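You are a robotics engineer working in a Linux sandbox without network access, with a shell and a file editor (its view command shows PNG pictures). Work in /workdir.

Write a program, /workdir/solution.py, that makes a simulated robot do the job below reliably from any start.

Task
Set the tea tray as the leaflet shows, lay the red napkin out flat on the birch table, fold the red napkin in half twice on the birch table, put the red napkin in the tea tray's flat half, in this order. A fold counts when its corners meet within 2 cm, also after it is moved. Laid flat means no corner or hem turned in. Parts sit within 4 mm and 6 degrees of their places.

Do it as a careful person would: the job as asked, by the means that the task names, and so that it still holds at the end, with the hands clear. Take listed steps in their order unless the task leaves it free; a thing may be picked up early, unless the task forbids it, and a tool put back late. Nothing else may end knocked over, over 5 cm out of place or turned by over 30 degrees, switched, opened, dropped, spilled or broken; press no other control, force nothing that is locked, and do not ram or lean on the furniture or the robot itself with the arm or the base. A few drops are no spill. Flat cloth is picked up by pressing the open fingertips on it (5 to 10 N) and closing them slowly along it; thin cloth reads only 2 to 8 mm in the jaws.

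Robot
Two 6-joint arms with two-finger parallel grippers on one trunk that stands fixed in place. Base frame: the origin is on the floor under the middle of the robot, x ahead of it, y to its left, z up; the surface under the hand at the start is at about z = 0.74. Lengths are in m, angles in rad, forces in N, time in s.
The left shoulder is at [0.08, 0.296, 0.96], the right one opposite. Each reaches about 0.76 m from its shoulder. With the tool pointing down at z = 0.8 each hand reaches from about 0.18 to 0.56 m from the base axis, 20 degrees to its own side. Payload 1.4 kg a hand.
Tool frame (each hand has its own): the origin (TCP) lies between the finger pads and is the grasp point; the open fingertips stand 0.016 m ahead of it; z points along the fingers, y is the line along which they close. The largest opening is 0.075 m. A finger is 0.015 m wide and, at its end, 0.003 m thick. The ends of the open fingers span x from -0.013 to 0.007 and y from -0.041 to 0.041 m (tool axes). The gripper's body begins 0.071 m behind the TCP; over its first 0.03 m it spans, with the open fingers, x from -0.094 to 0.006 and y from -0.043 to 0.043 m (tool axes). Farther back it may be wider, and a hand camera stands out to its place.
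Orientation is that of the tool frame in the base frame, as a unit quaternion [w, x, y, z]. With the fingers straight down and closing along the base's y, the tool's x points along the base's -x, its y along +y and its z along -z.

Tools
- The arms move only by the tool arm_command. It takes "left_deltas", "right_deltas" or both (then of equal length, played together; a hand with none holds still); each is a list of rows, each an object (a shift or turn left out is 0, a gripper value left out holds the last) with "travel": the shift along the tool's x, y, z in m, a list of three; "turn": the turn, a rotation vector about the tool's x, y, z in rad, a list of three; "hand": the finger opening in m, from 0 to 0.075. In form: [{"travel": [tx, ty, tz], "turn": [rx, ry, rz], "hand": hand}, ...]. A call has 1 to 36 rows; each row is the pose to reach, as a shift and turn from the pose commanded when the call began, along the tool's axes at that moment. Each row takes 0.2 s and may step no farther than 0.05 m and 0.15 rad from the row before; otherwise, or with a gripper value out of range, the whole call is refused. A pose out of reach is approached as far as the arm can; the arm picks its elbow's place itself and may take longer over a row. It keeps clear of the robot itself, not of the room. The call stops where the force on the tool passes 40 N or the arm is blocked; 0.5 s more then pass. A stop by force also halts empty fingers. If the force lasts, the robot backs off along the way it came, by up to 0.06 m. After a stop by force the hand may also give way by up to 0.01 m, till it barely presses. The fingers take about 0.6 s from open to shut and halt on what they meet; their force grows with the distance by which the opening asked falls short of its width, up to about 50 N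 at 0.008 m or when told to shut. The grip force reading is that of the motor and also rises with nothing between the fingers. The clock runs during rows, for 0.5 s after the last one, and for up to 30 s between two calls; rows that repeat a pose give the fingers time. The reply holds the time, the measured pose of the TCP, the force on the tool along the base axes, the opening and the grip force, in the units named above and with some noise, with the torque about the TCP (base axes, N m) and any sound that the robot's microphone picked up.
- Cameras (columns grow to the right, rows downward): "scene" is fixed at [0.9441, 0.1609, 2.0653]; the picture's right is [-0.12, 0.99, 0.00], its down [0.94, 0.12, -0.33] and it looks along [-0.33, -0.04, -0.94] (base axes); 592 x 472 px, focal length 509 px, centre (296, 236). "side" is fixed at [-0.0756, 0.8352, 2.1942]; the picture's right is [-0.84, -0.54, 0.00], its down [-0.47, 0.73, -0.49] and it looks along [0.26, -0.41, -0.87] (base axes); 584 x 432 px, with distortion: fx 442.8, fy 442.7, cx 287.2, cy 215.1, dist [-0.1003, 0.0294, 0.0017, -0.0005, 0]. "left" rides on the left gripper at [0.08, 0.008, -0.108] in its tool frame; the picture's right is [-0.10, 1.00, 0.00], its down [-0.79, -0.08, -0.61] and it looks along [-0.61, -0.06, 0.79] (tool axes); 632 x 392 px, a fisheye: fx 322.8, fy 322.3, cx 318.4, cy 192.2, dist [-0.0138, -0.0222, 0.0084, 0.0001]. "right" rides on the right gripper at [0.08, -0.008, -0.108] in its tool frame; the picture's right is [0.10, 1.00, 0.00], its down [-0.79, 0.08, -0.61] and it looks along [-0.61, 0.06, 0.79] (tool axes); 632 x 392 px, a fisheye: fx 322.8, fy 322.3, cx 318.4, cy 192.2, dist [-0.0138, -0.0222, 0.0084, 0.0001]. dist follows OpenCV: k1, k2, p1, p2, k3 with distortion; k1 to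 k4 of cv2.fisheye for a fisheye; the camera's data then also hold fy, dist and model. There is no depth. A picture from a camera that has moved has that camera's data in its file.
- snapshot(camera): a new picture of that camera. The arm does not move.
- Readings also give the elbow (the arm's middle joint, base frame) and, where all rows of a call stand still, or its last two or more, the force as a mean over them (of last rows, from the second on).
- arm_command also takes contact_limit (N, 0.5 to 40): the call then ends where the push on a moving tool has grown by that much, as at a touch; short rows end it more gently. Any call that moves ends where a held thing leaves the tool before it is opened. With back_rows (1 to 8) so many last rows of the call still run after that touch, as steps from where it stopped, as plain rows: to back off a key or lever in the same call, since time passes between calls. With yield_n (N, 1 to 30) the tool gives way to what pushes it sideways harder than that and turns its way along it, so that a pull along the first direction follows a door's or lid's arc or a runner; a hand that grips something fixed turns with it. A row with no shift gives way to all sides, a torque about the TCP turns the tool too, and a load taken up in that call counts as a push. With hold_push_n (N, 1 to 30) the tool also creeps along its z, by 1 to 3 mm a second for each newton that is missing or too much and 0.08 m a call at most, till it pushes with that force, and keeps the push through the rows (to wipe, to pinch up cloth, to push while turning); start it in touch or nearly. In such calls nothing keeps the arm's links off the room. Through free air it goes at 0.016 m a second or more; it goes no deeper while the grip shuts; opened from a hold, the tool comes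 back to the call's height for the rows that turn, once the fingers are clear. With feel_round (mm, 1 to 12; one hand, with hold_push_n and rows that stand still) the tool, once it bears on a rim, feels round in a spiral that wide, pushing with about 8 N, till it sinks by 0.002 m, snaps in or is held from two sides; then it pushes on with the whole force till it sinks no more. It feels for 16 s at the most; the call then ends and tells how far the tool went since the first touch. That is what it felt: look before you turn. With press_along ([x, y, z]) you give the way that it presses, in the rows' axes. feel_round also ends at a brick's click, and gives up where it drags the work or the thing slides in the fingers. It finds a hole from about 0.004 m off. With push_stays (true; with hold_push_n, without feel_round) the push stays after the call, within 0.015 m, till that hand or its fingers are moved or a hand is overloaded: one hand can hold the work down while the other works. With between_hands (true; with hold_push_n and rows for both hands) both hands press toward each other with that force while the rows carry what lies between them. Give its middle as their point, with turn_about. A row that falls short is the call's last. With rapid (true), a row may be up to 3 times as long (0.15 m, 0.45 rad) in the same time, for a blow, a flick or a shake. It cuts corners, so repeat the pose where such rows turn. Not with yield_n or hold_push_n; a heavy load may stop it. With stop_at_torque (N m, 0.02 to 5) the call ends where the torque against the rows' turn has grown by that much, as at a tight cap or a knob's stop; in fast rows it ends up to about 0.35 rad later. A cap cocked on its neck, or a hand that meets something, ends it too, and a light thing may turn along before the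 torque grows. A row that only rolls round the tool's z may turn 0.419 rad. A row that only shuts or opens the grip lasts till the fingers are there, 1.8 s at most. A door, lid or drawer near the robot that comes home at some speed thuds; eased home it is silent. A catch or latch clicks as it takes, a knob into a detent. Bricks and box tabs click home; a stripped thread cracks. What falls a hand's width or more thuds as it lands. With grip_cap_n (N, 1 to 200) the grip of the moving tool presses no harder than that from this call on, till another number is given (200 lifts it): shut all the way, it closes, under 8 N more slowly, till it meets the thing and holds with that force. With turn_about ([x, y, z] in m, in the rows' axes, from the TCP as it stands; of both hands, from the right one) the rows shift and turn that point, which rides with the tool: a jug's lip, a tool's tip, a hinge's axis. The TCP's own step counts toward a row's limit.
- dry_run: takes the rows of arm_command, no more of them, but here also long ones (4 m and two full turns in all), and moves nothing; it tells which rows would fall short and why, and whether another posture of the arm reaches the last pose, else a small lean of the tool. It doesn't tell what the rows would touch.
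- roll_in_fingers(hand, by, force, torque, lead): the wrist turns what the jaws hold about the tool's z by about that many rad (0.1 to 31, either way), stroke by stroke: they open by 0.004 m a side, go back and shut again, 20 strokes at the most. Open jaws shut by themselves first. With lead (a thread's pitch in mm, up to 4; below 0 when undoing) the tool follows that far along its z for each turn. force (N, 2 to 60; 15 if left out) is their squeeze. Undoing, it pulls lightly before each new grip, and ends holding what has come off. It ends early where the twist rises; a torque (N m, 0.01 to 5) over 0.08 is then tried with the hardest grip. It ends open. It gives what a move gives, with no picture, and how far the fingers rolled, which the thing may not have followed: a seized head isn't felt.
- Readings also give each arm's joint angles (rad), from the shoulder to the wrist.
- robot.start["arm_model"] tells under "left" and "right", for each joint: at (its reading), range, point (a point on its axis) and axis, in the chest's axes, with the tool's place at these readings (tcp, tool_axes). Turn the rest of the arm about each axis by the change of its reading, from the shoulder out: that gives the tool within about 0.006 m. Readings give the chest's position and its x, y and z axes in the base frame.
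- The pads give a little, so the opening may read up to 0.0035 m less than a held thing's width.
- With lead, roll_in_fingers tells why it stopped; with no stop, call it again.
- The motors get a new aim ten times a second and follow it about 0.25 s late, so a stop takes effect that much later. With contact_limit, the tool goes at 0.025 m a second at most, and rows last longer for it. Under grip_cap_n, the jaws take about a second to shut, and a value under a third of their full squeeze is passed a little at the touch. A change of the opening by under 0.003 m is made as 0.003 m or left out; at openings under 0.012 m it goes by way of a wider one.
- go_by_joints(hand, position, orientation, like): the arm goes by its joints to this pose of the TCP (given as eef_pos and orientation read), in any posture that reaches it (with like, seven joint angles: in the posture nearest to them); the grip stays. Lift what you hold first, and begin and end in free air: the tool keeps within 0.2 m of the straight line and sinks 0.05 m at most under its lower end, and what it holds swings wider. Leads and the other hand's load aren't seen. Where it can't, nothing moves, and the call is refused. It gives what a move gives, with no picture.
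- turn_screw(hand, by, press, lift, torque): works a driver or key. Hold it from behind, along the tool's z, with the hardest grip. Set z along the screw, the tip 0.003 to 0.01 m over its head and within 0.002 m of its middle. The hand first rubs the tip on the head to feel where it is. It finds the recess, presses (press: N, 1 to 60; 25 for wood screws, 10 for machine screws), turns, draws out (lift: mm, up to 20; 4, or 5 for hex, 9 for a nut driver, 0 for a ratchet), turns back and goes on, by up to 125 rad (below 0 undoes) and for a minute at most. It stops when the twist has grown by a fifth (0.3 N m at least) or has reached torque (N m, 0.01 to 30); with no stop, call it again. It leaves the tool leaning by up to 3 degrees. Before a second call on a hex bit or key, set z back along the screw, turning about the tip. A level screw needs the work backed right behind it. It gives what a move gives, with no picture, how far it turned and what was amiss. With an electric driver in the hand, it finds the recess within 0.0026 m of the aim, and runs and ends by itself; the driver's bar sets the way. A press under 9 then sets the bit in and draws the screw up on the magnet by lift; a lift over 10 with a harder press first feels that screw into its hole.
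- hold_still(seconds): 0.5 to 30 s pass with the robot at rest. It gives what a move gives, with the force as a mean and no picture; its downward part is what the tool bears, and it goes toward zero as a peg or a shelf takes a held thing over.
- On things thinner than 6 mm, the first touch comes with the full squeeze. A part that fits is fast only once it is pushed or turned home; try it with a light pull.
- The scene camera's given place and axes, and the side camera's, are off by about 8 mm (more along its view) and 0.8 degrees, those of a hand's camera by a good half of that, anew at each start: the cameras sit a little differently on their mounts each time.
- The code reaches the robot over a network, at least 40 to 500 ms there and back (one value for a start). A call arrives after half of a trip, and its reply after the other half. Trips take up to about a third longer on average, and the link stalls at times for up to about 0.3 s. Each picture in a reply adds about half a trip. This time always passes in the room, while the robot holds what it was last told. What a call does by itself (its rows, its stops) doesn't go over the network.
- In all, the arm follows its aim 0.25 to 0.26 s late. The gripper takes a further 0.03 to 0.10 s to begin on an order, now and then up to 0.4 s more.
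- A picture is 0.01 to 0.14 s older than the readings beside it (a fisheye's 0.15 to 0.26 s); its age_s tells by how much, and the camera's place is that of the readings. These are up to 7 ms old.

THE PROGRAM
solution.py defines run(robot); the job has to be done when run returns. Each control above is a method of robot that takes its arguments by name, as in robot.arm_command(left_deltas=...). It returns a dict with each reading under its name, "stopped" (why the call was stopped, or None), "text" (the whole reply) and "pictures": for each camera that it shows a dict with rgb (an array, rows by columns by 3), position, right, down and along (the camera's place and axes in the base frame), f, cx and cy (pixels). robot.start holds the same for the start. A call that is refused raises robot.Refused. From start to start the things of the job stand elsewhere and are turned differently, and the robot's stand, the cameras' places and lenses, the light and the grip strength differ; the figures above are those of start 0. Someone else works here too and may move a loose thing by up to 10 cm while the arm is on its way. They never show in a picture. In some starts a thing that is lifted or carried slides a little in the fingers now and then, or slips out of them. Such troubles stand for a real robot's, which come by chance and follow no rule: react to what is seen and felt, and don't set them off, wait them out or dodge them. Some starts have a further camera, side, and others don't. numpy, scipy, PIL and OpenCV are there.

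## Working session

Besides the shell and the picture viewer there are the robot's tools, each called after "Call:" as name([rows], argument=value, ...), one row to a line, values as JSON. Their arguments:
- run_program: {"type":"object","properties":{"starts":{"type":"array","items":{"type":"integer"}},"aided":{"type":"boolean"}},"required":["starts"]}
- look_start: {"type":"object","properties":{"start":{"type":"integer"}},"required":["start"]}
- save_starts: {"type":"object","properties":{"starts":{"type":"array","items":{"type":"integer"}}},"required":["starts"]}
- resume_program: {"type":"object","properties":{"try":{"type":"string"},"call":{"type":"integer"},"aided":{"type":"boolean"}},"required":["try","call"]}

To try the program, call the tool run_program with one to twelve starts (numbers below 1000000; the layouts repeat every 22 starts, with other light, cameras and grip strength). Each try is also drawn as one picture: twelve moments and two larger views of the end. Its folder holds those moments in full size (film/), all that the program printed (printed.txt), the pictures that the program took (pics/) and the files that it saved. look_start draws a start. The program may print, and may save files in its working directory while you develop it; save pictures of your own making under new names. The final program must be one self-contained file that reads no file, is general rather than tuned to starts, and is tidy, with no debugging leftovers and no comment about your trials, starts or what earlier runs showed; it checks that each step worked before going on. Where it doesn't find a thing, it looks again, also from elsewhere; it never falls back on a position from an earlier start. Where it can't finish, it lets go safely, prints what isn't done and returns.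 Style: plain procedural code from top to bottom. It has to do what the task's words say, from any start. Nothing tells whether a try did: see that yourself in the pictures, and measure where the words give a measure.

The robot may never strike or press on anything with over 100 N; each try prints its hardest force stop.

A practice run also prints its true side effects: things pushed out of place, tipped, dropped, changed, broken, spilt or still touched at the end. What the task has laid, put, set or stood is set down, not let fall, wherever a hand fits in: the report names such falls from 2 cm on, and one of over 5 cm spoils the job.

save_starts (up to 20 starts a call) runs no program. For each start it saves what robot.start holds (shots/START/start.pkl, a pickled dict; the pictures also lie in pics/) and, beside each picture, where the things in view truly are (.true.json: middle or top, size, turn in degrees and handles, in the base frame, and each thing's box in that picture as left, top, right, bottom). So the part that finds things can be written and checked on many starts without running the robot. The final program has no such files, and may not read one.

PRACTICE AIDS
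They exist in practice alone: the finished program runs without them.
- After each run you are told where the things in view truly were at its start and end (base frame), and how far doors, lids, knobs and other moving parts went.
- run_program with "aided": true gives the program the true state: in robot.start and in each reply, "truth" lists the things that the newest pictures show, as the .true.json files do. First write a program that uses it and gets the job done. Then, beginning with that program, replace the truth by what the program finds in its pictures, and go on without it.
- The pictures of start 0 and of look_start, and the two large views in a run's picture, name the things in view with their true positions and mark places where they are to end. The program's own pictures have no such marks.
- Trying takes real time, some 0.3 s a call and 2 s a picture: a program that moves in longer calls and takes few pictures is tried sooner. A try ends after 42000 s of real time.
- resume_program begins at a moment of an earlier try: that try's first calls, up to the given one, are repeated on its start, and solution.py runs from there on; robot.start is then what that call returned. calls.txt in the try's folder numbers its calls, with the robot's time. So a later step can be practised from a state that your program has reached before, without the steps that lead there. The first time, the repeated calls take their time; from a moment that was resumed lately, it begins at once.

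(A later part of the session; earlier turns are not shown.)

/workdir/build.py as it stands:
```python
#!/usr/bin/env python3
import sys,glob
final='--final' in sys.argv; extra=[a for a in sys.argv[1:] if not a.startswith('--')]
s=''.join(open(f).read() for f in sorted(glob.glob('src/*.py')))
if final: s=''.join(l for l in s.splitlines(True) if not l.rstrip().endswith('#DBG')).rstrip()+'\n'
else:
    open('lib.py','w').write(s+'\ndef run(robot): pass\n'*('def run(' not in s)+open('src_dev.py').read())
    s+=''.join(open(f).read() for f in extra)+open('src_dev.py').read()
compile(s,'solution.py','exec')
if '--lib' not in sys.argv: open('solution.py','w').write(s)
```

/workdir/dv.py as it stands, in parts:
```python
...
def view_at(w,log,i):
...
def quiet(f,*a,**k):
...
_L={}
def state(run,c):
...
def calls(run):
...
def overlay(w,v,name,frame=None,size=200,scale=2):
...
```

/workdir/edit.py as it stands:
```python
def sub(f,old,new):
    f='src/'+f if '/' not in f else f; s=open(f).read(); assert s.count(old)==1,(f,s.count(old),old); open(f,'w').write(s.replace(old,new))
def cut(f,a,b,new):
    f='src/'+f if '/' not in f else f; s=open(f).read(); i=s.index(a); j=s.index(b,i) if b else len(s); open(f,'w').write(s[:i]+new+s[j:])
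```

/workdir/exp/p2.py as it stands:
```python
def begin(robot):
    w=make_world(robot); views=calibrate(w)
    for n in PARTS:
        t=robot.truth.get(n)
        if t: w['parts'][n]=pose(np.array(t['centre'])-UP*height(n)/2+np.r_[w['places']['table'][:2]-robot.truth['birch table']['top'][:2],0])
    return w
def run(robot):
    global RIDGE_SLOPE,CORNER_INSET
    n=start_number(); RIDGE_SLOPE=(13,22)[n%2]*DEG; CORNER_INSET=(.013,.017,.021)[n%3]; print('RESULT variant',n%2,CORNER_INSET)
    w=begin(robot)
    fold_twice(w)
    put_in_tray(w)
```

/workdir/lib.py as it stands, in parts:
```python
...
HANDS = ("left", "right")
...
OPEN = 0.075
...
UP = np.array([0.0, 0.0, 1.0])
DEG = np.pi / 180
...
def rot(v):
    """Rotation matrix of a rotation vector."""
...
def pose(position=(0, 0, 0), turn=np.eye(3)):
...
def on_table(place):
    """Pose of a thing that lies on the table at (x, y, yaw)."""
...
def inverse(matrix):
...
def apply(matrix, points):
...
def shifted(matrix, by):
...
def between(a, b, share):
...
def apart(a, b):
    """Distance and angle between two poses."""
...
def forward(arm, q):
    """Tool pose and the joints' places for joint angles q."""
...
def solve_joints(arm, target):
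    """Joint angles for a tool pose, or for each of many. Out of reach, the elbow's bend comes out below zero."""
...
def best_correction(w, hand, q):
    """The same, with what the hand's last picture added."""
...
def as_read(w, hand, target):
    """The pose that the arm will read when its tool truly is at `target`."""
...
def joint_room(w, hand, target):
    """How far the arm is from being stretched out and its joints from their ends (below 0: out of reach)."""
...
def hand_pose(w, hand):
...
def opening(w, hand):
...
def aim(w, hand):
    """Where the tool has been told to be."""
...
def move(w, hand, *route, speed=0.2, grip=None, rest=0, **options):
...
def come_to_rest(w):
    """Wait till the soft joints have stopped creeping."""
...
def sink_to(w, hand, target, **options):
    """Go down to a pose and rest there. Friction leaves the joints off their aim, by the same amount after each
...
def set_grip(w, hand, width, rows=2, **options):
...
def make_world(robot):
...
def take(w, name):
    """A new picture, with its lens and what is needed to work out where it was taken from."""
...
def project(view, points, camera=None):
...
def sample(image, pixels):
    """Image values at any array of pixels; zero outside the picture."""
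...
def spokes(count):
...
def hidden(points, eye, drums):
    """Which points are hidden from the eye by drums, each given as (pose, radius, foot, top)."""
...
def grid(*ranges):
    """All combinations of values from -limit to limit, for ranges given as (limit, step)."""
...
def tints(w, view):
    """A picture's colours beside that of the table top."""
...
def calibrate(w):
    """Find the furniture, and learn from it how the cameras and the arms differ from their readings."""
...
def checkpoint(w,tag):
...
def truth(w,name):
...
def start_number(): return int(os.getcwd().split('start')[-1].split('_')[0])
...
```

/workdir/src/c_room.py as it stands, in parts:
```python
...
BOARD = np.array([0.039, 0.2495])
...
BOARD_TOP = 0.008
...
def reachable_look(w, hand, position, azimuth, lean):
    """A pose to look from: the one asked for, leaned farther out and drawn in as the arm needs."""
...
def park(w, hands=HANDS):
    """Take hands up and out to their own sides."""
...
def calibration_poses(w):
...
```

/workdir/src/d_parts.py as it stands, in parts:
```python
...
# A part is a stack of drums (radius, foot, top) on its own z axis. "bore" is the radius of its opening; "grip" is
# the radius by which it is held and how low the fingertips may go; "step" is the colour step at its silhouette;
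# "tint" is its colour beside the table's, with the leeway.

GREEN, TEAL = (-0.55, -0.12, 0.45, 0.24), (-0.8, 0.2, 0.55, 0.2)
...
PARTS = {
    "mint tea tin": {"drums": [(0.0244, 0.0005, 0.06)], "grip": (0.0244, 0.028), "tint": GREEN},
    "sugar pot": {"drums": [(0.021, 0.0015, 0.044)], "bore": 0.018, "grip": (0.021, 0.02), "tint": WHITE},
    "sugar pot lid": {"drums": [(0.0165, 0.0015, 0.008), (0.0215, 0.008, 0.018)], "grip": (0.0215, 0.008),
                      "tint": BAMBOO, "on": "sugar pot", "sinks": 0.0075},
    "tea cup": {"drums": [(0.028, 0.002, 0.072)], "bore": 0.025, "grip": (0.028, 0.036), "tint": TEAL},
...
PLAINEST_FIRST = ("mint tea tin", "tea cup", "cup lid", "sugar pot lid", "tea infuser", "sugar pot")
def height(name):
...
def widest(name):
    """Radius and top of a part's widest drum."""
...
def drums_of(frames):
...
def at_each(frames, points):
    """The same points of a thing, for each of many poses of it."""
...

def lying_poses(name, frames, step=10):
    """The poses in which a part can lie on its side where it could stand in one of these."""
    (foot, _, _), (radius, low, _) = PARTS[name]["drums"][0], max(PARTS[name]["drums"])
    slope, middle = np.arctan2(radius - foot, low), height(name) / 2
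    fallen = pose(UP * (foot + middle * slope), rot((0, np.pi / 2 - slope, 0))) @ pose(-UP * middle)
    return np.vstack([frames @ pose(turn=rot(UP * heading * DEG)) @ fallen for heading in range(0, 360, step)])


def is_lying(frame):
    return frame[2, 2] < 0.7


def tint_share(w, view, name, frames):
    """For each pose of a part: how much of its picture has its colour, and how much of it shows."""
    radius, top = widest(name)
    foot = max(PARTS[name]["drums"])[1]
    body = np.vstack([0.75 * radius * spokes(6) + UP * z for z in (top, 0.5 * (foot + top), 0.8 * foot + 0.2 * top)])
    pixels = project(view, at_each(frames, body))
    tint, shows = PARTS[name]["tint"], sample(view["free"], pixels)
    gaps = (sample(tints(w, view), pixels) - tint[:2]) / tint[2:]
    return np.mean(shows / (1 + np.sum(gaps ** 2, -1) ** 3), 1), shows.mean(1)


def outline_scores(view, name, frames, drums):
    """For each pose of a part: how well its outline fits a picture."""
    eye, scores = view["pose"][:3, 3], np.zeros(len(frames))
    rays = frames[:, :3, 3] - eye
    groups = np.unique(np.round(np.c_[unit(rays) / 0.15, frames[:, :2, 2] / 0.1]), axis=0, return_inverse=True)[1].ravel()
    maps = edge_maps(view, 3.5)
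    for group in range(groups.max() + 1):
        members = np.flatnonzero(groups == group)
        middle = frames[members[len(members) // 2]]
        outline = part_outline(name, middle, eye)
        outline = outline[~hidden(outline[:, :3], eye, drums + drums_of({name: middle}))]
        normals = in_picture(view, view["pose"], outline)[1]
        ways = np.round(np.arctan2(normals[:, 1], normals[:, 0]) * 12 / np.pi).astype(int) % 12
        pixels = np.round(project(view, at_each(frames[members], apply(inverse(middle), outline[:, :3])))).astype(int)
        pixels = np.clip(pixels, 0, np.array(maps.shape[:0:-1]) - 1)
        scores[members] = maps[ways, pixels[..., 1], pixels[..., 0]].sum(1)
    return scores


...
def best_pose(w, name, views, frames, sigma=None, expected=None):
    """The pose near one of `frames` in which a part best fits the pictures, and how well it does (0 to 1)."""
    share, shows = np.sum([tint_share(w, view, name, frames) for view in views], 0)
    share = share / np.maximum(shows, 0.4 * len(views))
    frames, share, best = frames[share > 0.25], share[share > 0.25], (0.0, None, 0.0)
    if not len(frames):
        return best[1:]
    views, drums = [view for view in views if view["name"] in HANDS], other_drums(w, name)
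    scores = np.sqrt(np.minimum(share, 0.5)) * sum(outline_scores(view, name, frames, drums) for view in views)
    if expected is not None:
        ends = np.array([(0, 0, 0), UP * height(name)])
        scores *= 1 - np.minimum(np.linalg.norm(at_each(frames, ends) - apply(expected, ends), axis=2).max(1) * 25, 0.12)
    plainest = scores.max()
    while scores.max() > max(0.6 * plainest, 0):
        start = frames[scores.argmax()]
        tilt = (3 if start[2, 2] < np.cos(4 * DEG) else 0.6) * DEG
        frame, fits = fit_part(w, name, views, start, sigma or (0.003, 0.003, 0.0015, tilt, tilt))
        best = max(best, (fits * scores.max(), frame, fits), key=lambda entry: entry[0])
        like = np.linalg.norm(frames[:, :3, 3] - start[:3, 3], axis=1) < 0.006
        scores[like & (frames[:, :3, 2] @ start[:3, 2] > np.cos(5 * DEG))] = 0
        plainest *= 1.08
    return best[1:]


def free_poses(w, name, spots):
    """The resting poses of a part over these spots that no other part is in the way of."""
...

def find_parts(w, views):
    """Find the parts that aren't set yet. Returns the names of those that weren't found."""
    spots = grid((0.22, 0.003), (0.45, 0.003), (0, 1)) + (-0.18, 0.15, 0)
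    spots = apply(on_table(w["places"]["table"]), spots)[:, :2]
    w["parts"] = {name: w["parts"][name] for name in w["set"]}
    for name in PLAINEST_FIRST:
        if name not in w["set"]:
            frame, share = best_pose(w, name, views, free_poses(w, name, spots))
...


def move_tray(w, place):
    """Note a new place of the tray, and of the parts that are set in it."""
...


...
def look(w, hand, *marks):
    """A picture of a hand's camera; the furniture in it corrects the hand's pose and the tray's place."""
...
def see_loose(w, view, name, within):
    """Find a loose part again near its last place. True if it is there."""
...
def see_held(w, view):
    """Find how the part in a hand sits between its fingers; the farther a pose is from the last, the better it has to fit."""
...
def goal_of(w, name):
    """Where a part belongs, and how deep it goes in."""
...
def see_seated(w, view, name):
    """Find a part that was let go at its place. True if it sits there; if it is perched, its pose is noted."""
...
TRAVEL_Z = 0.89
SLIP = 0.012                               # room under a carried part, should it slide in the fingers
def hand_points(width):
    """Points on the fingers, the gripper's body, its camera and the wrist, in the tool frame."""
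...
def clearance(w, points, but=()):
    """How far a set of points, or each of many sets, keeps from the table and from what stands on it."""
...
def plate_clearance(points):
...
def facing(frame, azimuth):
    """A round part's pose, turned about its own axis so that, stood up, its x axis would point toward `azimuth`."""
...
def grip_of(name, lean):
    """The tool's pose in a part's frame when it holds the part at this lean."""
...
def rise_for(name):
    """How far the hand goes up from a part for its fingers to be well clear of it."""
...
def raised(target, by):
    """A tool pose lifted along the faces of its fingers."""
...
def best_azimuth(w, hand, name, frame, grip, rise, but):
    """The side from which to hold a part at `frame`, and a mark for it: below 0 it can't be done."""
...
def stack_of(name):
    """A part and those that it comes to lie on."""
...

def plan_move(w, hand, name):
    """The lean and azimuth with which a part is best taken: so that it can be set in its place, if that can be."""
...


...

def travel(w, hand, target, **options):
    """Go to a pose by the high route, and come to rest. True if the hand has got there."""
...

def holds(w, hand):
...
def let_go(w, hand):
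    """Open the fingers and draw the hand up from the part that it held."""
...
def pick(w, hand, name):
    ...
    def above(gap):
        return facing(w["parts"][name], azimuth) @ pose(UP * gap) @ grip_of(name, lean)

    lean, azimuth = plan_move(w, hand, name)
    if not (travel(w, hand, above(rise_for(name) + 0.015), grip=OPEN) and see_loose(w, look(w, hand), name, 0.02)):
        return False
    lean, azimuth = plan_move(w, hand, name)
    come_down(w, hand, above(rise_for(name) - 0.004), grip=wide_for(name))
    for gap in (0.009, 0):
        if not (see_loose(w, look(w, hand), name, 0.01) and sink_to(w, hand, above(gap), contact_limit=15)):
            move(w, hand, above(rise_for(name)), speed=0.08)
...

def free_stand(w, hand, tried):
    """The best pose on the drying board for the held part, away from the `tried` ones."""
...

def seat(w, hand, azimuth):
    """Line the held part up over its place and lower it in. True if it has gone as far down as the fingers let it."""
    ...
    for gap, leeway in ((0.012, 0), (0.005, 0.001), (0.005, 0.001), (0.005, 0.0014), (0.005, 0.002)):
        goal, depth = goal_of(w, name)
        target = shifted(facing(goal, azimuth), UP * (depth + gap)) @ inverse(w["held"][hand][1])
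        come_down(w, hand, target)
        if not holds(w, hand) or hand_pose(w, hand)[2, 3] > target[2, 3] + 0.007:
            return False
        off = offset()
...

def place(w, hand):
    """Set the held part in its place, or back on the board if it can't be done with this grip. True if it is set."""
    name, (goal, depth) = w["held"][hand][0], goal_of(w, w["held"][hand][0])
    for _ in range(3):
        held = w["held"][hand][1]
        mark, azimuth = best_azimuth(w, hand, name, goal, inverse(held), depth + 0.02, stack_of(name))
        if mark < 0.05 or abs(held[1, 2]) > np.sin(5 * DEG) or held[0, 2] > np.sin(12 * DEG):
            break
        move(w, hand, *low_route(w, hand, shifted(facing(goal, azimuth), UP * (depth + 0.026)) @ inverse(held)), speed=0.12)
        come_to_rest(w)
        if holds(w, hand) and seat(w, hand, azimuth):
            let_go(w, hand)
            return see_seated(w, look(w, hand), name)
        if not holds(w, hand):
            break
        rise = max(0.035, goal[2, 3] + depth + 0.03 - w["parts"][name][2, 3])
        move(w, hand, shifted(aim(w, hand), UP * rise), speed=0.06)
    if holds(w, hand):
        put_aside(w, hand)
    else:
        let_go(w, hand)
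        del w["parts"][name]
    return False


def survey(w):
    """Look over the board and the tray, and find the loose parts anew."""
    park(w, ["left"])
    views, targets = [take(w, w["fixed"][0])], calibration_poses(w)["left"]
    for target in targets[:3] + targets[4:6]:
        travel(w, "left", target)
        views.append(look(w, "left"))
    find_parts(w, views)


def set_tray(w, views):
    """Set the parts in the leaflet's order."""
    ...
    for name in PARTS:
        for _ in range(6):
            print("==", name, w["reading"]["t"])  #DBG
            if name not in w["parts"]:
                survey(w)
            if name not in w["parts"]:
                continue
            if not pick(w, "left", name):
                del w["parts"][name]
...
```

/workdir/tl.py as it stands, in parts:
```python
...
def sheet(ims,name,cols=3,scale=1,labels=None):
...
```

```bash
cd /workdir && python3 - <<'E'
from edit import *
f='d_parts.py'
cut(f,'def lying_poses(','def is_lying(','''def lying_poses(name, frames, headings):
    """The poses in which a part can lie on its side where it could stand in one of these."""
    (foot, _, _), (radius, low, _) = PARTS[name]["drums"][0], max(PARTS[name]["drums"])
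    slope, middle = np.arctan2(radius - foot, low), height(name) / 2
    fallen = pose(UP * (foot + middle * slope), rot((0, np.pi / 2 - slope, 0))) @ pose(-UP * middle)
    return np.vstack([frames @ pose(turn=rot(UP * heading * DEG)) @ fallen for heading in headings])


''')
cut(f,'def tint_share(','def outline_scores(','''def tint_share(w, views, name, frames):
    """For each pose of a part: how much of it has its colour in the pictures."""
    (radius, foot, top), tint, share, shown = max(PARTS[name]["drums"]), PARTS[name]["tint"], 0, 0
    body = np.vstack([0.75 * radius * spokes(6) + UP * z for z in (top, 0.5 * (foot + top), 0.8 * foot + 0.2 * top)])
    for view in views:
        pixels = project(view, at_each(frames, body))
        gaps, shows = (sample(tints(w, view), pixels) - tint[:2]) / tint[2:], sample(view["free"], pixels)
        share, shown = share + np.mean(shows / (1 + np.sum(gaps ** 2, -1) ** 3), 1), shown + shows.mean(1)
    return share / np.maximum(shown, 0.4 * len(views))


''')
sub(f,'''    share, shows = np.sum([tint_share(w, view, name, frames) for view in views], 0)
    share = share / np.maximum(shows, 0.4 * len(views))
''','''    share = tint_share(w, views, name, frames)
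''')
cut(f,'def find_parts(w, views):','def move_tray(','''def find_parts(w, views, toppled=False):
    """Find the parts that aren't set yet; with `toppled`, also those that lie on their sides."""
    spots = grid((0.22, 0.003), (0.45, 0.003), (0, 1)) + (-0.18, 0.15, 0)
    spots = apply(on_table(w["places"]["table"]), spots)[:, :2]
    w["parts"] = {name: w["parts"][name] for name in w["set"]}
    for name in PLAINEST_FIRST:
        if name not in w["set"]:
            frames = free_poses(w, name, spots)
            if toppled and height(name) > 0.04:
                likely = frames[tint_share(w, views, name, lying_poses(name, frames, [0])) > 0.2]
                frames = np.vstack([frames, lying_poses(name, likely, range(0, 360, 12))])
            frame, share = best_pose(w, name, views, frames)
            if share > 0.35:
                w["parts"][name] = frame
                print("  found", name, len(frames), np.round(apply(frame, UP * height(name) / 2), 3), round(np.arccos(frame[2, 2]) / DEG), round(share, 2), truth(w, name))  #DBG


''')
E
grep -n "find_parts\|tint_share" src/*.py exp/p2.py; ./build.py --lib >/dev/null
cat > t123.py <<'E'
# survey offline: RUN first-look-call
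from dv import *
import sys,time
run=sys.argv[1]; c0=int(sys.argv[2]); cs=[c for c in calls(run) if c>=c0][:5]; log=__import__('dv')._L[run][0]
w=state(run,c0); s=max(i for i in range(c0) if log[i][0]=='snapshot' and log[i][1]['camera']=='scene'); V=[view_at(w,log,s)]
for c in cs:
    w=state(run,c); V.append(quiet(look,w,'left')[0])
w['robot'].truth={t['name']:t for i in [s]+cs for t in log[i][2].get('truth') or []}
t=time.time(); find_parts(w,V,True); print(time.time()-t)
ims=[overlay(w,v,n,size=140) for n in w['parts'] if n not in w['set'] and (len(sys.argv)<4 or sys.argv[3] in n) for v in V[1:]]
sheet(ims,'a',5,1)
E
python3 t123.py 123_start349 294
```

```text
src/d_parts.py:97:def tint_share(w, views, name, frames):
src/d_parts.py:151:    share = tint_share(w, views, name, frames)
src/d_parts.py:182:def find_parts(w, views, toppled=False):
src/d_parts.py:191:                likely = frames[tint_share(w, views, name, lying_poses(name, frames, [0])) > 0.2]
src/d_parts.py:621:    find_parts(w, views)
src/d_parts.py:626:    find_parts(w, views)
  found cup lid 44882 [0.309 0.449 0.761] 18 0.82 ([0.317, 0.448, 0.761], 21)
  found tea infuser 503639 [0.42  0.576 0.767] 82 0.75 ([0.428, 0.573, 0.766], 80)
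42.868141412734985
```

View /workdir/v/a.png

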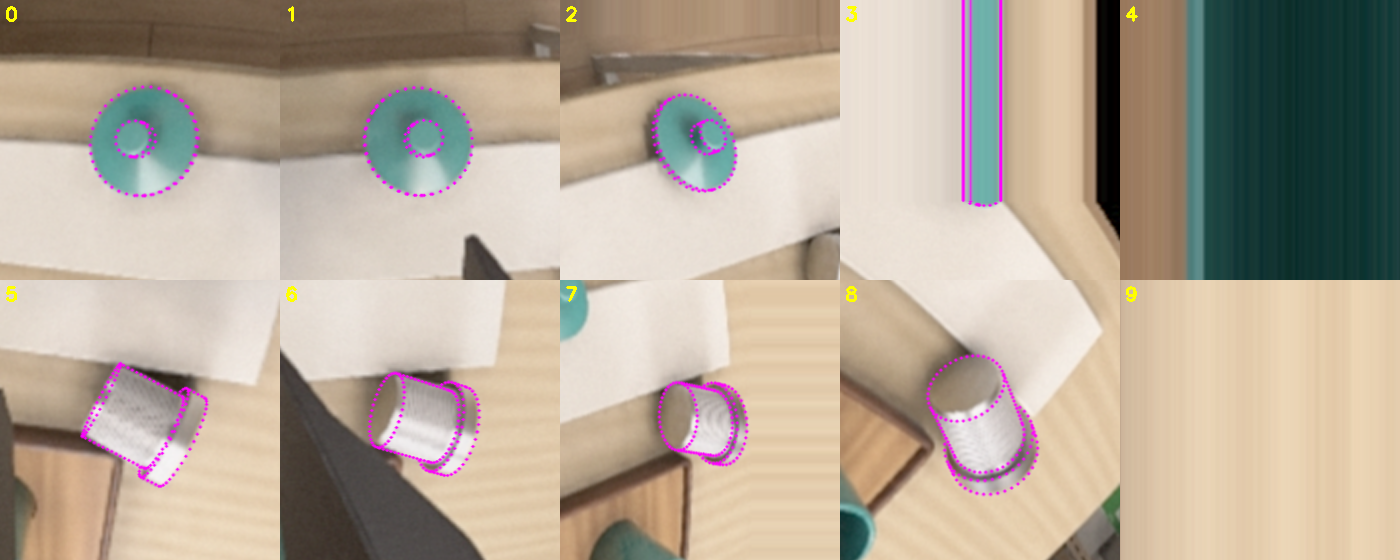

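```bash
cd /workdir && cat > t124.py <<'E'
from dv import *
import sys
ims=[]
for run in sys.argv[2:]:
    for c in calls(run):
        w=state(run,c)
        if w['held'].get('left',[0])[0]==sys.argv[1]:
            v,_=quiet(look,w,'left'); quiet(see_held,w,v); p=project(v,apply(w['parts'][sys.argv[1]],UP*.03))
            im=cv2.getRectSubPix(np.uint8(255*(v['rgb']/255)**.7),(200,220),tuple(map(float,p))); ims.append(cv2.resize(im,None,fx=2,fy=2,interpolation=cv2.INTER_CUBIC)); print(w['robot'].truth[sys.argv[1]]); break
    __import__('dv')._L.clear()
sheet(ims,'a',4,1)
E
python3 t124.py "mint tea tin" 123_start341 123_start345 123_start346 123_start347 123_start348 123_start350 123_start351 123_start354 | head -2
```

```text
{'name': 'mint tea tin', 'centre': [0.416, 0.233, 0.797], 'size': [0.049, 0.049, 0.06], 'yaw': -90.0, 'tilt': 0, 'foot_top_z': [0.767, 0.827]}
{'name': 'mint tea tin', 'centre': [0.318, 0.233, 0.797], 'size': [0.049, 0.049, 0.06], 'yaw': -90.0, 'tilt': 1, 'foot_top_z': [0.767, 0.827]}
```

View /workdir/v/a.png

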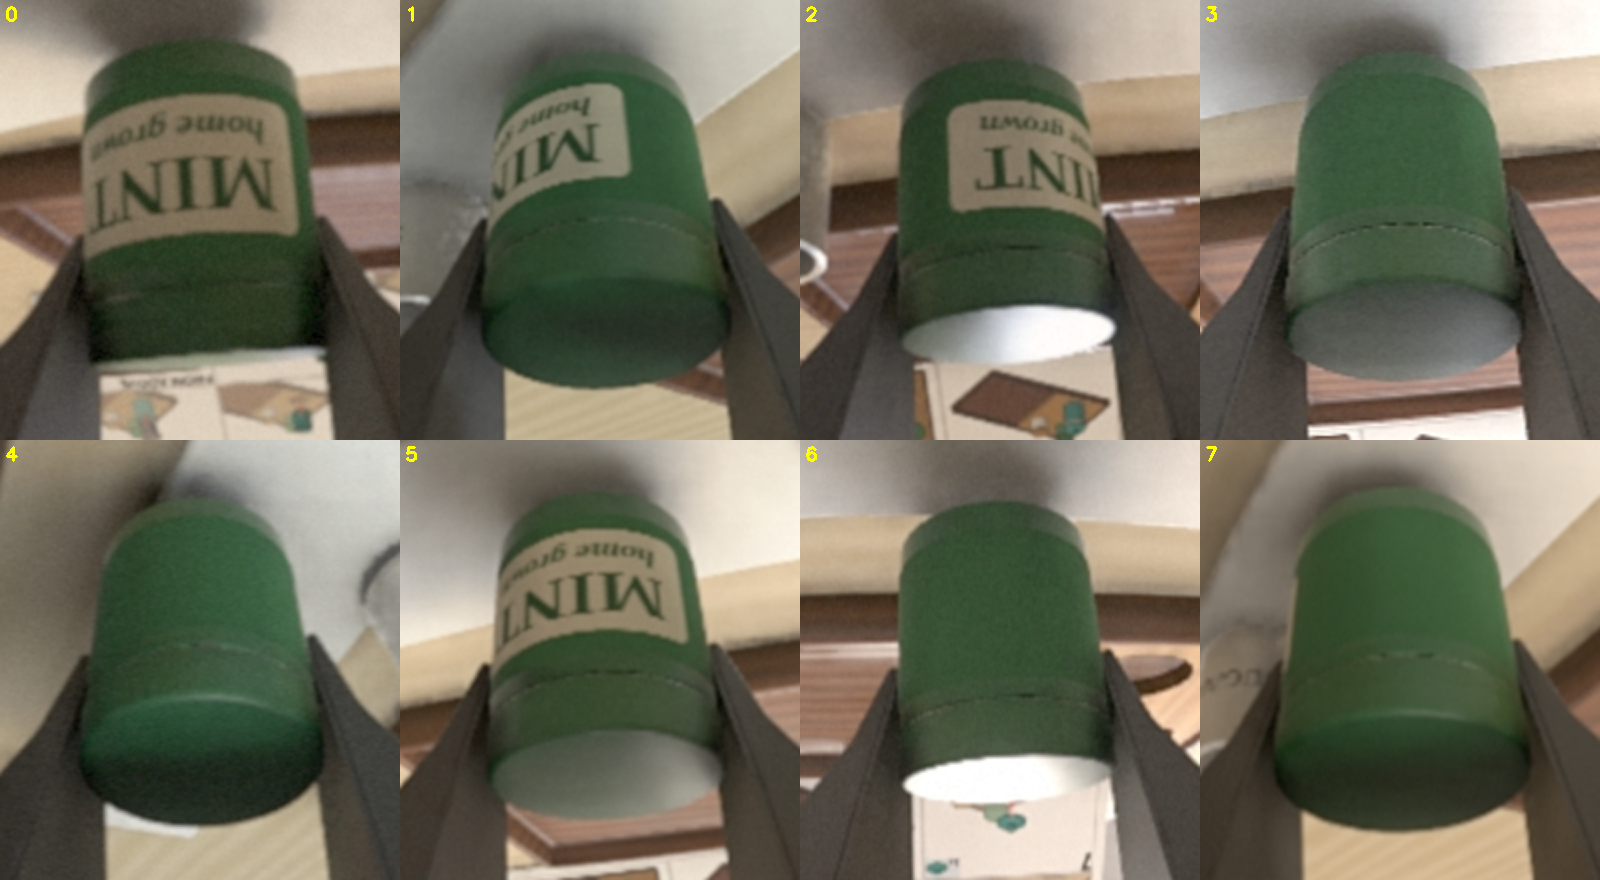

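```bash
cd /workdir && python3 - <<'E'
from edit import *
f='d_parts.py'
sub(f,'''# "tint" is its colour beside the table's, with the leeway.''','''# "tint" is its colour beside the table's, with the leeway; "sleeve" gives levels at which that colour is deepest.''')
sub(f,'''# the radius by which it is held and how low the fingertips may go; "step" is the colour step at its silhouette;''','''# the radius by which it is held and how low the fingertips may go;''')
sub(f,'''"grip": (0.0244, 0.028), "tint": GREEN},''','''"grip": (0.0244, 0.028), "tint": GREEN, "sleeve": (0.009, 0.0415)},''')
sub(f,'''    share = tint_share(w, views, name, frames)
''','''    share = np.concatenate([tint_share(w, views, name, some) for some in np.array_split(frames, len(frames) // 20000 + 1)])
''')
sub(f,'''def find_parts(w, views, toppled=False):''','''def right_way_round(w, name, views, frame):
    """The pose of a lying part whose ends have the same shape, turned end for end if its sleeve says so."""
    def depth_of_colour(frame):
        points = apply(frame, np.vstack([widest(name)[0] * spokes(48) + UP * z for z in PARTS[name]["sleeve"]]))
        seen = [(view, project(view, points[~hidden(points, view["pose"][:3, 3], drums_of({name: frame}))])) for view in views]
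        return -np.mean(np.vstack([sample(tints(w, view), pixels[sample(view["free"], pixels) > 0.99])
                                   for view, pixels in seen if view["name"] in HANDS]))

    if "sleeve" not in PARTS[name] or not is_lying(frame):
        return frame
    print("  ends", [depth_of_colour(f) for f in (frame, frame @ pose(UP * height(name), rot((np.pi, 0, 0))))])  #DBG
    return max(frame, frame @ pose(UP * height(name), rot((np.pi, 0, 0))), key=depth_of_colour)


def find_parts(w, views, toppled=False):''')
sub(f,'''lying_poses(name, likely, range(0, 360, 12))''','''lying_poses(name, likely[::2], range(0, 360, 12))''')
sub(f,'''                w["parts"][name] = frame
                print("  found"''','''                w["parts"][name] = right_way_round(w, name, views, frame)
                print("  found"''')
sub(f,'''        w["parts"][name] = frame
        print("    loose"''','''        w["parts"][name] = frame
        print("    loose"''')
cut(f,'def plan_move(w, hand, name):','def travel(w, hand, target, **options):','''def can_stand(grip):
    """Whether a part that is held so can be stood on its foot."""
    return -47 * DEG < np.arctan2(grip[0, 2], -grip[2, 2]) < 62 * DEG


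def plan_move(w, hand, name):
    """The lean and azimuth with which a part is best taken: so that it can be set in its place, if that can be."""
    plans, (goal, depth) = [], goal_of(w, name)
    for lean in (np.r_[-80:-34:5, 35:81:5] if is_lying(w["parts"][name]) else np.arange(-40, 56, 5)) * DEG:
        grip = grip_of(name, lean)
        taking, azimuth = best_azimuth(w, hand, name, w["parts"][name], grip, rise_for(name), [name])
        setting = best_azimuth(w, hand, name, goal, grip, depth + 0.02, stack_of(name))[0] if lean >= 0 else -1
        mark = taking + 0.5 * min(setting, 0.7) * (setting > 0.15) + 0.1 * setting * (setting > 0.7)
        plans.append((mark + 0.4 * can_stand(grip) * (taking > 0.15) - 0.2 * abs(lean - 15 * DEG), lean, azimuth, taking, setting))
    print("  plan", name, np.round(max(plans)[3:], 2), np.round(np.array(max(plans)[1:3]) / DEG))  #DBG
    return max(plans)[1:3]


def by_joints(w, hand, ends, shares):
    """Poses on the way between two others, when all joints turn evenly."""
    arm = w["arms"][hand]
    first, last = (np.clip(solve_joints(arm, as_read(w, hand, end)), *(arm["range"] + (0.08, -0.08)).T) for end in ends)
    return [best_correction(w, hand, q) @ forward(arm, q)[0] for q in first + np.outer(shares, last - first)]


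def low_route(w, hand, target):
    """Poses that carry the held part to the tool pose `target`: round or over the others, and no higher than needed."""
    name, held = w["held"][hand]
    body = np.vstack([radius * spokes(12) + UP * z for radius, foot, top in PARTS[name]["drums"] for z in (foot - SLIP, top)])
    points, here, routes = np.vstack([hand_points(opening(w, hand)), apply(held, body)]), aim(w, hand), []
    shares = np.linspace(0, 1, 21)
    for *detour, early in grid((0.08, 0.08), (0.08, 0.08), (0, 1), (1, 1)):
        turning = shares + early * shares * (1 - shares)
        turns = [between(here, target, share) for share in turning]
        if apart(here, target)[1] > 60 * DEG:
            turns[1:-1] = by_joints(w, hand, (here, target), turning[1:-1])
        route = [pose(between(here, target, share)[:3, 3] + np.sin(share * np.pi) * np.array(detour), turn[:3, :3])
                 for share, turn in zip(shares, turns)]
        levels = np.full(len(route), min(here[2, 3], target[2, 3]))
        for index, step in enumerate(route):
            while clearance(w, apply(step, points) + UP * (levels[index] - step[2, 3]), [name]) < 0.012:
                levels[index] += 0.006
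        levels = np.max([np.pad(levels, 1)[first:first + len(route)] for first in range(3)], 0)
        levels = np.maximum(levels, np.linspace(here[2, 3], target[2, 3], len(route)))
        route = [shifted(step, UP * (level - step[2, 3])) for step, level in zip(route, levels)]
        room = min(min(joint_room(w, hand, step), 10 * plate_clearance(apply(step, points))) for step in route[2:-2:2])
        cost = np.mean(levels) + 0.08 * np.linalg.norm(detour) + 0.002 * abs(early) + 2 * max(0, 0.05 - room)
        routes.append((cost, route + [target]))
    return min(routes, key=lambda entry: entry[0])[1]


# ---------------------------------------------------------------- setting the tray

def high_route(w, hand, target, level=TRAVEL_Z):
    """Poses that lead up over all that stands on the table, across by the joints, and down to a pose."""
    corners = [shifted(end, UP * max(0, level - end[2, 3])) for end in (aim(w, hand), target)]
    for index, corner in enumerate(corners):
        drawn_back = [corner @ pose((0, 0, -back)) for back in np.arange(0, 0.1, 0.01)]
        corners[index] = max(drawn_back, key=lambda end: min(0.05, joint_room(w, hand, end)))
    across = [[shifted(step, share * UP * max(0, level - 0.02 - step[2, 3])) for share in (1, 0.7, 0.4, 0)]
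              for step in by_joints(w, hand, corners, np.linspace(0, 1, 7))]
    return [max(steps, key=lambda step: min(0.02, joint_room(w, hand, step))) for steps in across] + [target]


''')
sub(f,'''        return facing(w["parts"][name], azimuth) @ pose(UP * gap) @ grip_of(name, lean)''','''        return raised(facing(w["parts"][name], azimuth) @ grip_of(name, lean), gap)''')
sub(f,'''    if not (travel(w, hand, above(rise_for(name) + 0.015), grip=OPEN) and see_loose(w, look(w, hand), name, 0.02)):
        return False
    lean, azimuth = plan_move(w, hand, name)
    come_down''','''    if not (travel(w, hand, above(rise_for(name) + 0.015), grip=OPEN) and see_loose(w, look(w, hand), name, 0.02)):
        return False
    lean, azimuth = plan_move(w, hand, name)
    if apart(aim(w, hand), above(0))[1] > 30 * DEG:
        travel(w, hand, above(rise_for(name) + 0.015))
    come_down''')
cut(f,'def free_stand(w, hand, tried):','def seat(w, hand, azimuth):','''def bring(w, hand, frame):
    """Carry the held part to a pose, with a look every few centimetres at how it sits. True if it is still held."""
    name, route = w["held"][hand][0], None
    for _ in range(20):
        before = w["held"][hand][1]
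        route = route or low_route(w, hand, frame @ inverse(before))
        count = 1 + max(index for index, step in enumerate(route)
                        if index == 0 or np.linalg.norm((step - route[0])[:2, 3]) < 0.04)
        done = move(w, hand, *route[:count], speed=0.12)
        come_to_rest(w)
        if count == len(route) or not holds(w, hand):
            break
        see_held(w, look(w, hand))
        route = route[count:] if done and apart(before, w["held"][hand][1])[0] < 0.004 else None
    return holds(w, hand)


def free_stand(w, hand, tried):
    """The best pose on the drying board for the held part, away from the `tried` ones. If the grip doesn't let the
    part stand, it is to lie along the board, where it can be taken by a grip that does."""
    (name, held), board = w["held"][hand], on_table(w["places"]["board"])
    spots = apply(board, grid((0.01, 0.01), (BOARD[1] - 0.03, 0.01), (0, 1)) + UP * BOARD_TOP)
    disc = np.vstack([share * (widest(name)[0] + 0.015) * spokes(16) for share in (0.3, 0.65, 1)]) + 0.015 * UP
    gaps, choices = clearance(w, spots[:, None] + disc, [name]), []
    for frame in tried:
        gaps -= 0.1 * (np.linalg.norm(spots - frame[:3, 3], axis=1) < 0.045)
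    for spot, gap in zip(spots, gaps):
        frames, cost = [pose(spot, board[:3, :3])], np.linalg.norm(spot - w["parts"][name][:3, 3])
        if is_lying(w["parts"][name]) and not can_stand(inverse(held), 5 * DEG):
            frames, cost = lying_poses(name, np.array(frames), (90, 270)), 5 * np.linalg.norm((spot - w["arms"][hand]["base"])[1])
        for frame in frames if gap >= min(0, gaps.max()) else []:
            mark, azimuth = best_azimuth(w, hand, name, frame, inverse(held), rise_for(name), [name])
            choices.append((mark + 20 * gap - cost, facing(frame, azimuth)))
    print("  aside", np.round(max(c[0] for c in choices), 2), np.round(max(choices, key=lambda c: c[0])[1][:3, 2:], 3).T.ravel())  #DBG
    return max(choices, key=lambda choice: choice[0])[1]


def put_aside(w, hand):
    """Put the held part on a free spot of the drying board, from where it can be taken anew."""
    def holding_at(level):
        return shifted(tried[-1], level * UP) @ inverse(w["held"][hand][1])

    name, tried = w["held"][hand][0], []
    while holds(w, hand):
        tried.append(free_stand(w, hand, tried))
        if not bring(w, hand, shifted(tried[-1], 0.02 * UP)):
            break
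        see_held(w, look(w, hand))
        sink_to(w, hand, holding_at(0.009), contact_limit=10)
        move(w, hand, holding_at(-0.002), speed=0.02, contact_limit=6)
        if hand_pose(w, hand)[2, 3] < holding_at(0.011)[2, 3] or len(tried) == 3:
            let_go(w, hand)
            w["parts"][name] = tried[-1]
            return
        move(w, hand, shifted(aim(w, hand), 0.02 * UP), speed=0.06)
    let_go(w, hand)
    del w["parts"][name]


''')
sub(f,'''def can_stand(grip):
    """Whether a part that is held so can be stood on its foot."""
    return -47 * DEG < np.arctan2(grip[0, 2], -grip[2, 2]) < 62 * DEG''','''def can_stand(grip, leeway=DEG):
    """Whether a part that is held so can be stood on its foot."""
    return -45 * DEG - leeway < np.arctan2(grip[0, 2], -grip[2, 2]) < 60 * DEG + leeway''')
sub(f,'''        goal, depth = goal_of(w, name)
        target = shifted(facing(goal, azimuth), UP * (depth + gap)) @ inverse(w["held"][hand][1])
''','''        goal, depth = goal_of(w, name)
        if np.linalg.norm(off[:2]) > 0.015 and off[2] < depth + 0.015:
            return False
        target = shifted(facing(goal, azimuth), UP * (depth + gap)) @ inverse(w["held"][hand][1])
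''')
cut(f,'def place(w, hand):','def set_tray(w, views):','''def place(w, hand):
    """Set the held part in its place, or back on the board if it can't be done with this grip. True if it is set."""
    for _ in range(3):
        name, held = w["held"][hand]
        goal, depth = goal_of(w, name)
        mark, azimuth = best_azimuth(w, hand, name, goal, inverse(held), depth + 0.02, stack_of(name))
        if (mark < 0.05 or abs(held[1, 2]) > np.sin(5 * DEG) or held[0, 2] > np.sin(12 * DEG)
                or not bring(w, hand, shifted(facing(goal, azimuth), UP * (depth + 0.026)))):
            break
        if seat(w, hand, azimuth):
            let_go(w, hand)
            return see_seated(w, look(w, hand), name)
        if not holds(w, hand):
            break
        rise = max(0.035, goal[2, 3] + depth + 0.03 - w["parts"][name][2, 3])
        move(w, hand, shifted(aim(w, hand), UP * rise), speed=0.06)
    put_aside(w, hand)
    return False


def survey(w, widely):
    """Look over the board and the tray, or more `widely`, and find the loose parts anew."""
    park(w, ["left"])
    views, targets = [take(w, w["fixed"][0])], calibration_poses(w)["left"]
    x, y, _ = w["places"]["tray"]
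    farther = [reachable_look(w, "left", (x - 0.1, y + aside, 0.96), 2 * aside, 25 * DEG) for aside in (0.35, 0, -0.3)]
    for target in targets[:3] + targets[4:6] + farther * widely:
        travel(w, "left", target)
        views.append(look(w, "left"))
    find_parts(w, views, True)


''')
sub(f,'''        for _ in range(6):
            print("==", name, w["reading"]["t"])  #DBG
            if name not in w["parts"]:
                survey(w)
            if name not in w["parts"]:
                continue
''','''        for _ in range(8):
            print("==", name, w["reading"]["t"])  #DBG
            for widely in (False, True, True):
                if name not in w["parts"]:
                    survey(w, widely)
            if name not in w["parts"]:
                raise RuntimeError("the " + name + " was not found")
''')
E
sed -n '/^def reachable_look/,/^def /p' src/c_room.py; cat exp/r1.py; cat src_dev.py; grep -n "raised" src/*.py
```

```text
def reachable_look(w, hand, position, azimuth, lean):
    """A pose to look from: the one asked for, leaned farther out and drawn in as the arm needs."""
    position = np.array(position, float)
    for _ in range(12):
        for extra in (0, 5 * DEG, 10 * DEG, 15 * DEG):
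            target = pose(position, tool(azimuth, lean + extra))
            if joint_room(w, hand, target) > 0.08:
                return target
        position[:2] -= 0.02 * unit(position[:2] - w["arms"][hand]["base"][:2])
    return target


def park(w, hands=HANDS):

def run(robot):
    w=resumed(robot,'/workdir/runs/116_start336/w_flat8.pkl')
    for k in range(2):
        red,outline=see_napkin(w); shot(w,'flat',w['fixed'][:1])
        stroke_corner(w,red,outline)
    red,outline=see_napkin(w); shot(w,'flat',w['fixed'][:1]); print(is_flat(outline))

# ---- dev wrapper
import pickle, sys, os, traceback, time
np.set_printoptions(precision=4,suppress=True,linewidth=170)
class Logged:
    def __init__(s,robot): s.r=robot; s.start=robot.start; s.Refused=robot.Refused; s.log=[('start',{},dict(robot.start))]; s.truth={}; s.states={}; s.note(robot.start); s.t=0
    def note(s,r):
        for t in r.get('truth') or []: s.truth[t['name']]=t
        s.t=r.get('t',getattr(s,'t',0))
    def __getattr__(s,name):
        def call(**kw):
            r=getattr(s.r,name)(**kw); s.log.append((name,kw,r)); s.note(r)
            x=[l[:230] for l in r['text'].split('\n') if not l.startswith(('left_','right_','chest','t:','left joints allow','right joints allow','taken','stops so far','head pan'))]
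            if x: print('  !!',len(s.log)-1,r.get('t'),x[0][:32]+' (contact)' if 'changed by as much as was asked' in x[0] else x)
            return r
        return call
def checkpoint(w,tag):
    pickle.dump({k:v for k,v in w.items() if k!='robot'},open(f'w_{tag}.pkl','wb')); print('CHECKPOINT',tag,'call',len(w['robot'].log)-1,'t',w['robot'].t)
def remember(w):
    if hasattr(w['robot'],'states'): w['robot'].states[len(w['robot'].log)]=pickle.dumps({k:v for k,v in w.items() if k not in('robot','reading')})
def restore(robot,path):
    w=pickle.load(open(path,'rb')); w['robot']=robot; return w
def truth(w,name):
    t=getattr(w['robot'],'truth',{}).get(name)
    return t and ((t['centre'],t['tilt']) if name in PARTS else t)
def tcorners(w):
    T=w['robot'].truth; tb=T['birch table']['top']
    return apply(on_table(w['places']['table'])@inverse(on_table(np.r_[tb[:2],0])),T['red napkin']['own_corners'])
def shot(w,tag,cams=('scene',)):
    remember(w)
    for c in cams: take(w,c)
    t=w['robot'].truth.get('red napkin')
    if not t: print('SHOT',len(w['robot'].log)-len(cams),tag,'t',round(w['robot'].t)); return
    c=np.array(t['own_corners']); I=lambda x: np.round(np.array(x)*1000).astype(int).tolist()
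    print('SHOT',len(w['robot'].log)-len(cams),tag,'t',round(w['robot'].t),'open',t['lies_open'],'top',I(t['top_z']-.74),'sides',I(np.linalg.norm(c-np.roll(c,-1,0),axis=1)),'diag',I(np.linalg.norm(c[:2]-c[2:],axis=1)),'z',I(c[:,2]-.74),'w',I([opening(w,'left')*10,opening(w,'right')*10]))
def describe(routes):
    return {h[0]:[tuple(int(x) for x in np.round([(bearing(r[i][:2,1])-np.pi/2)/DEG,np.arccos(-r[i][2,2])/DEG])) for i in (0,-1)] for h,r in routes.items()}
def resumed(robot,path):
    w=restore(robot,path); w['reading']=robot.hold_still(seconds=.5); settle(w); return w
def run_number(): return int(os.getcwd().split('/')[-1].split('_')[0])
def start_number(): return int(os.getcwd().split('start')[-1].split('_')[0])
def gaps(w):
    if 'red napkin' not in w['robot'].truth: return ''
    c=tcorners(w); return ' '.join(f'{i}{j}:{int(np.linalg.norm(c[i]-c[j])*1000)}' for i in range(4) for j in range(i))
def tell(w,tag,o):
    c=four_corners(o); shot(w,tag,w['fixed'][:1]); print(tag.upper(),gaps(w),np.round(np.linalg.norm(sides_of(c),axis=1)*1000),round(np.abs(beyond(c,o)).max()*1000),round(area_of(o)/SIDE**2,3)); checkpoint(w,tag+'_%d'%(len(w['robot'].log)-1))
_run=run
def run(robot):
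    out=sys.stdout; sys.stdout=open('dbg.txt','w',buffering=1); robot=Logged(robot)
    try: _run(robot)
    except Exception: traceback.print_exc(file=sys.stdout); print('CRASH',traceback.format_exc()[-300:],file=out)
    finally:
        part=np.cumsum([len(e[2].get('pictures') or {}) for e in robot.log])//40
        for k in range(part[-1]+1): pickle.dump([e for e,p in zip(robot.log,part) if p==k],open(f'log{k:02d}.pkl','wb'))
        pickle.dump(robot.states,open('states.pkl','wb')); sys.stdout=out
src/d_parts.py:416:def raised(target, by):
src/d_parts.py:428:        targets = [raised(facing(frame, plain + turn) @ grip, up) for up in (0, rise)]
src/d_parts.py:530:        return raised(facing(w["parts"][name], azimuth) @ grip_of(name, lean), gap)
```

```bash
cd /workdir && cat > exp/s1.py <<'E'

_bring=bring
def bring(w,hand,frame):
    name=w['held'][hand][0]; n=start_number(); rng=np.random.default_rng(n*7+len(w['set']))
    if list(PARTS).index(name) in ((0,3,5),(1,2,4))[n%2] and name not in w.setdefault('dropped',[]):
        w['dropped'].append(name)
        route=low_route(w,hand,frame@inverse(w['held'][hand][1])); k=rng.integers(3,17)
        tilt=rng.uniform(10,40)*DEG*(height(name)>.04); end=shifted(route[k],.008*UP)@pose(turn=rot((0,-tilt,0)))
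        move(w,hand,*route[:k],end,speed=.12)
        move(w,hand,shifted(end,route[k+3][:3,3]-route[k][:3,3]+.01*UP),speed=.08,grip=opening(w,hand)+.006,rest=2)
        set_grip(w,hand,0); come_to_rest(w); print('DROP',name,k,round(tilt/DEG),len(w['robot'].log)-1); checkpoint(w,'drop%d'%len(w['set']))
        return holds(w,hand)
    return _bring(w,hand,frame)
def run(robot):
    w=make_world(robot)
    set_tray(w,calibrate(w)); park(w)
E
./build.py exp/s1.py && python3 t123.py 123_start349 294 && python3 - <<'E'
from dv import *
import time
run='123_start349'; cs=[c for c in calls(run) if c>=294][:5]; V=[]
for c in cs: w=state(run,c); V.append(quiet(look,w,'left')[0])
find_parts(w,V,True); n='tea infuser'; t=time.time(); lean,az=plan_move(w,'left',n); print(time.time()-t)
g=grip_of(n,lean); w['commanded']['left']=as_read(w,'left',raised(facing(w['parts'][n],az)@g,.02)); w['held']['left']=n,inverse(g); w['reading']['left_width']=.057
t=time.time(); s=free_stand(w,'left',[]); print(time.time()-t); r=low_route(w,'left',shifted(s,.02*UP)@g); print(time.time()-t); print([round(float(joint_room(w,'left',x)),2) for x in r],[round(x[2,3],3).item() for x in r])
E
```

```text
  found cup lid 44882 [0.309 0.449 0.761] 18 0.82 ([0.317, 0.448, 0.761], 21)
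  found tea infuser 273749 [0.42  0.577 0.767] 83 0.74 ([0.428, 0.573, 0.766], 80)
30.679563522338867
  found cup lid 44882 [0.309 0.449 0.761] 18 0.82 ([0.317, 0.448, 0.761], 21)
  found tea infuser 288209 [0.42  0.576 0.767] 82 0.75 ([0.428, 0.573, 0.766], 80)
  plan tea infuser [0.7  0.15] [75. 62.]
0.12249445915222168
  aside 1.29 [-0.004  0.992  0.13   0.348  0.275  0.772]
0.46124863624572754
1.0502305030822754
[0.11, 0.2, 0.29, 0.37, 0.45, 0.53, 0.61, 0.68, 0.71, 0.74, 0.77, 0.79, 0.82, 0.84, 0.86, 0.87, 0.89, 0.87, 0.81, 0.76, 0.7, 0.7] [0.805, 0.805, 0.805, 0.805, 0.805, 0.805, 0.805, 0.805, 0.805, 0.805, 0.805, 0.805, 0.805, 0.805, 0.806, 0.806, 0.806, 0.807, 0.807, 0.808, 0.808, 0.808]
```

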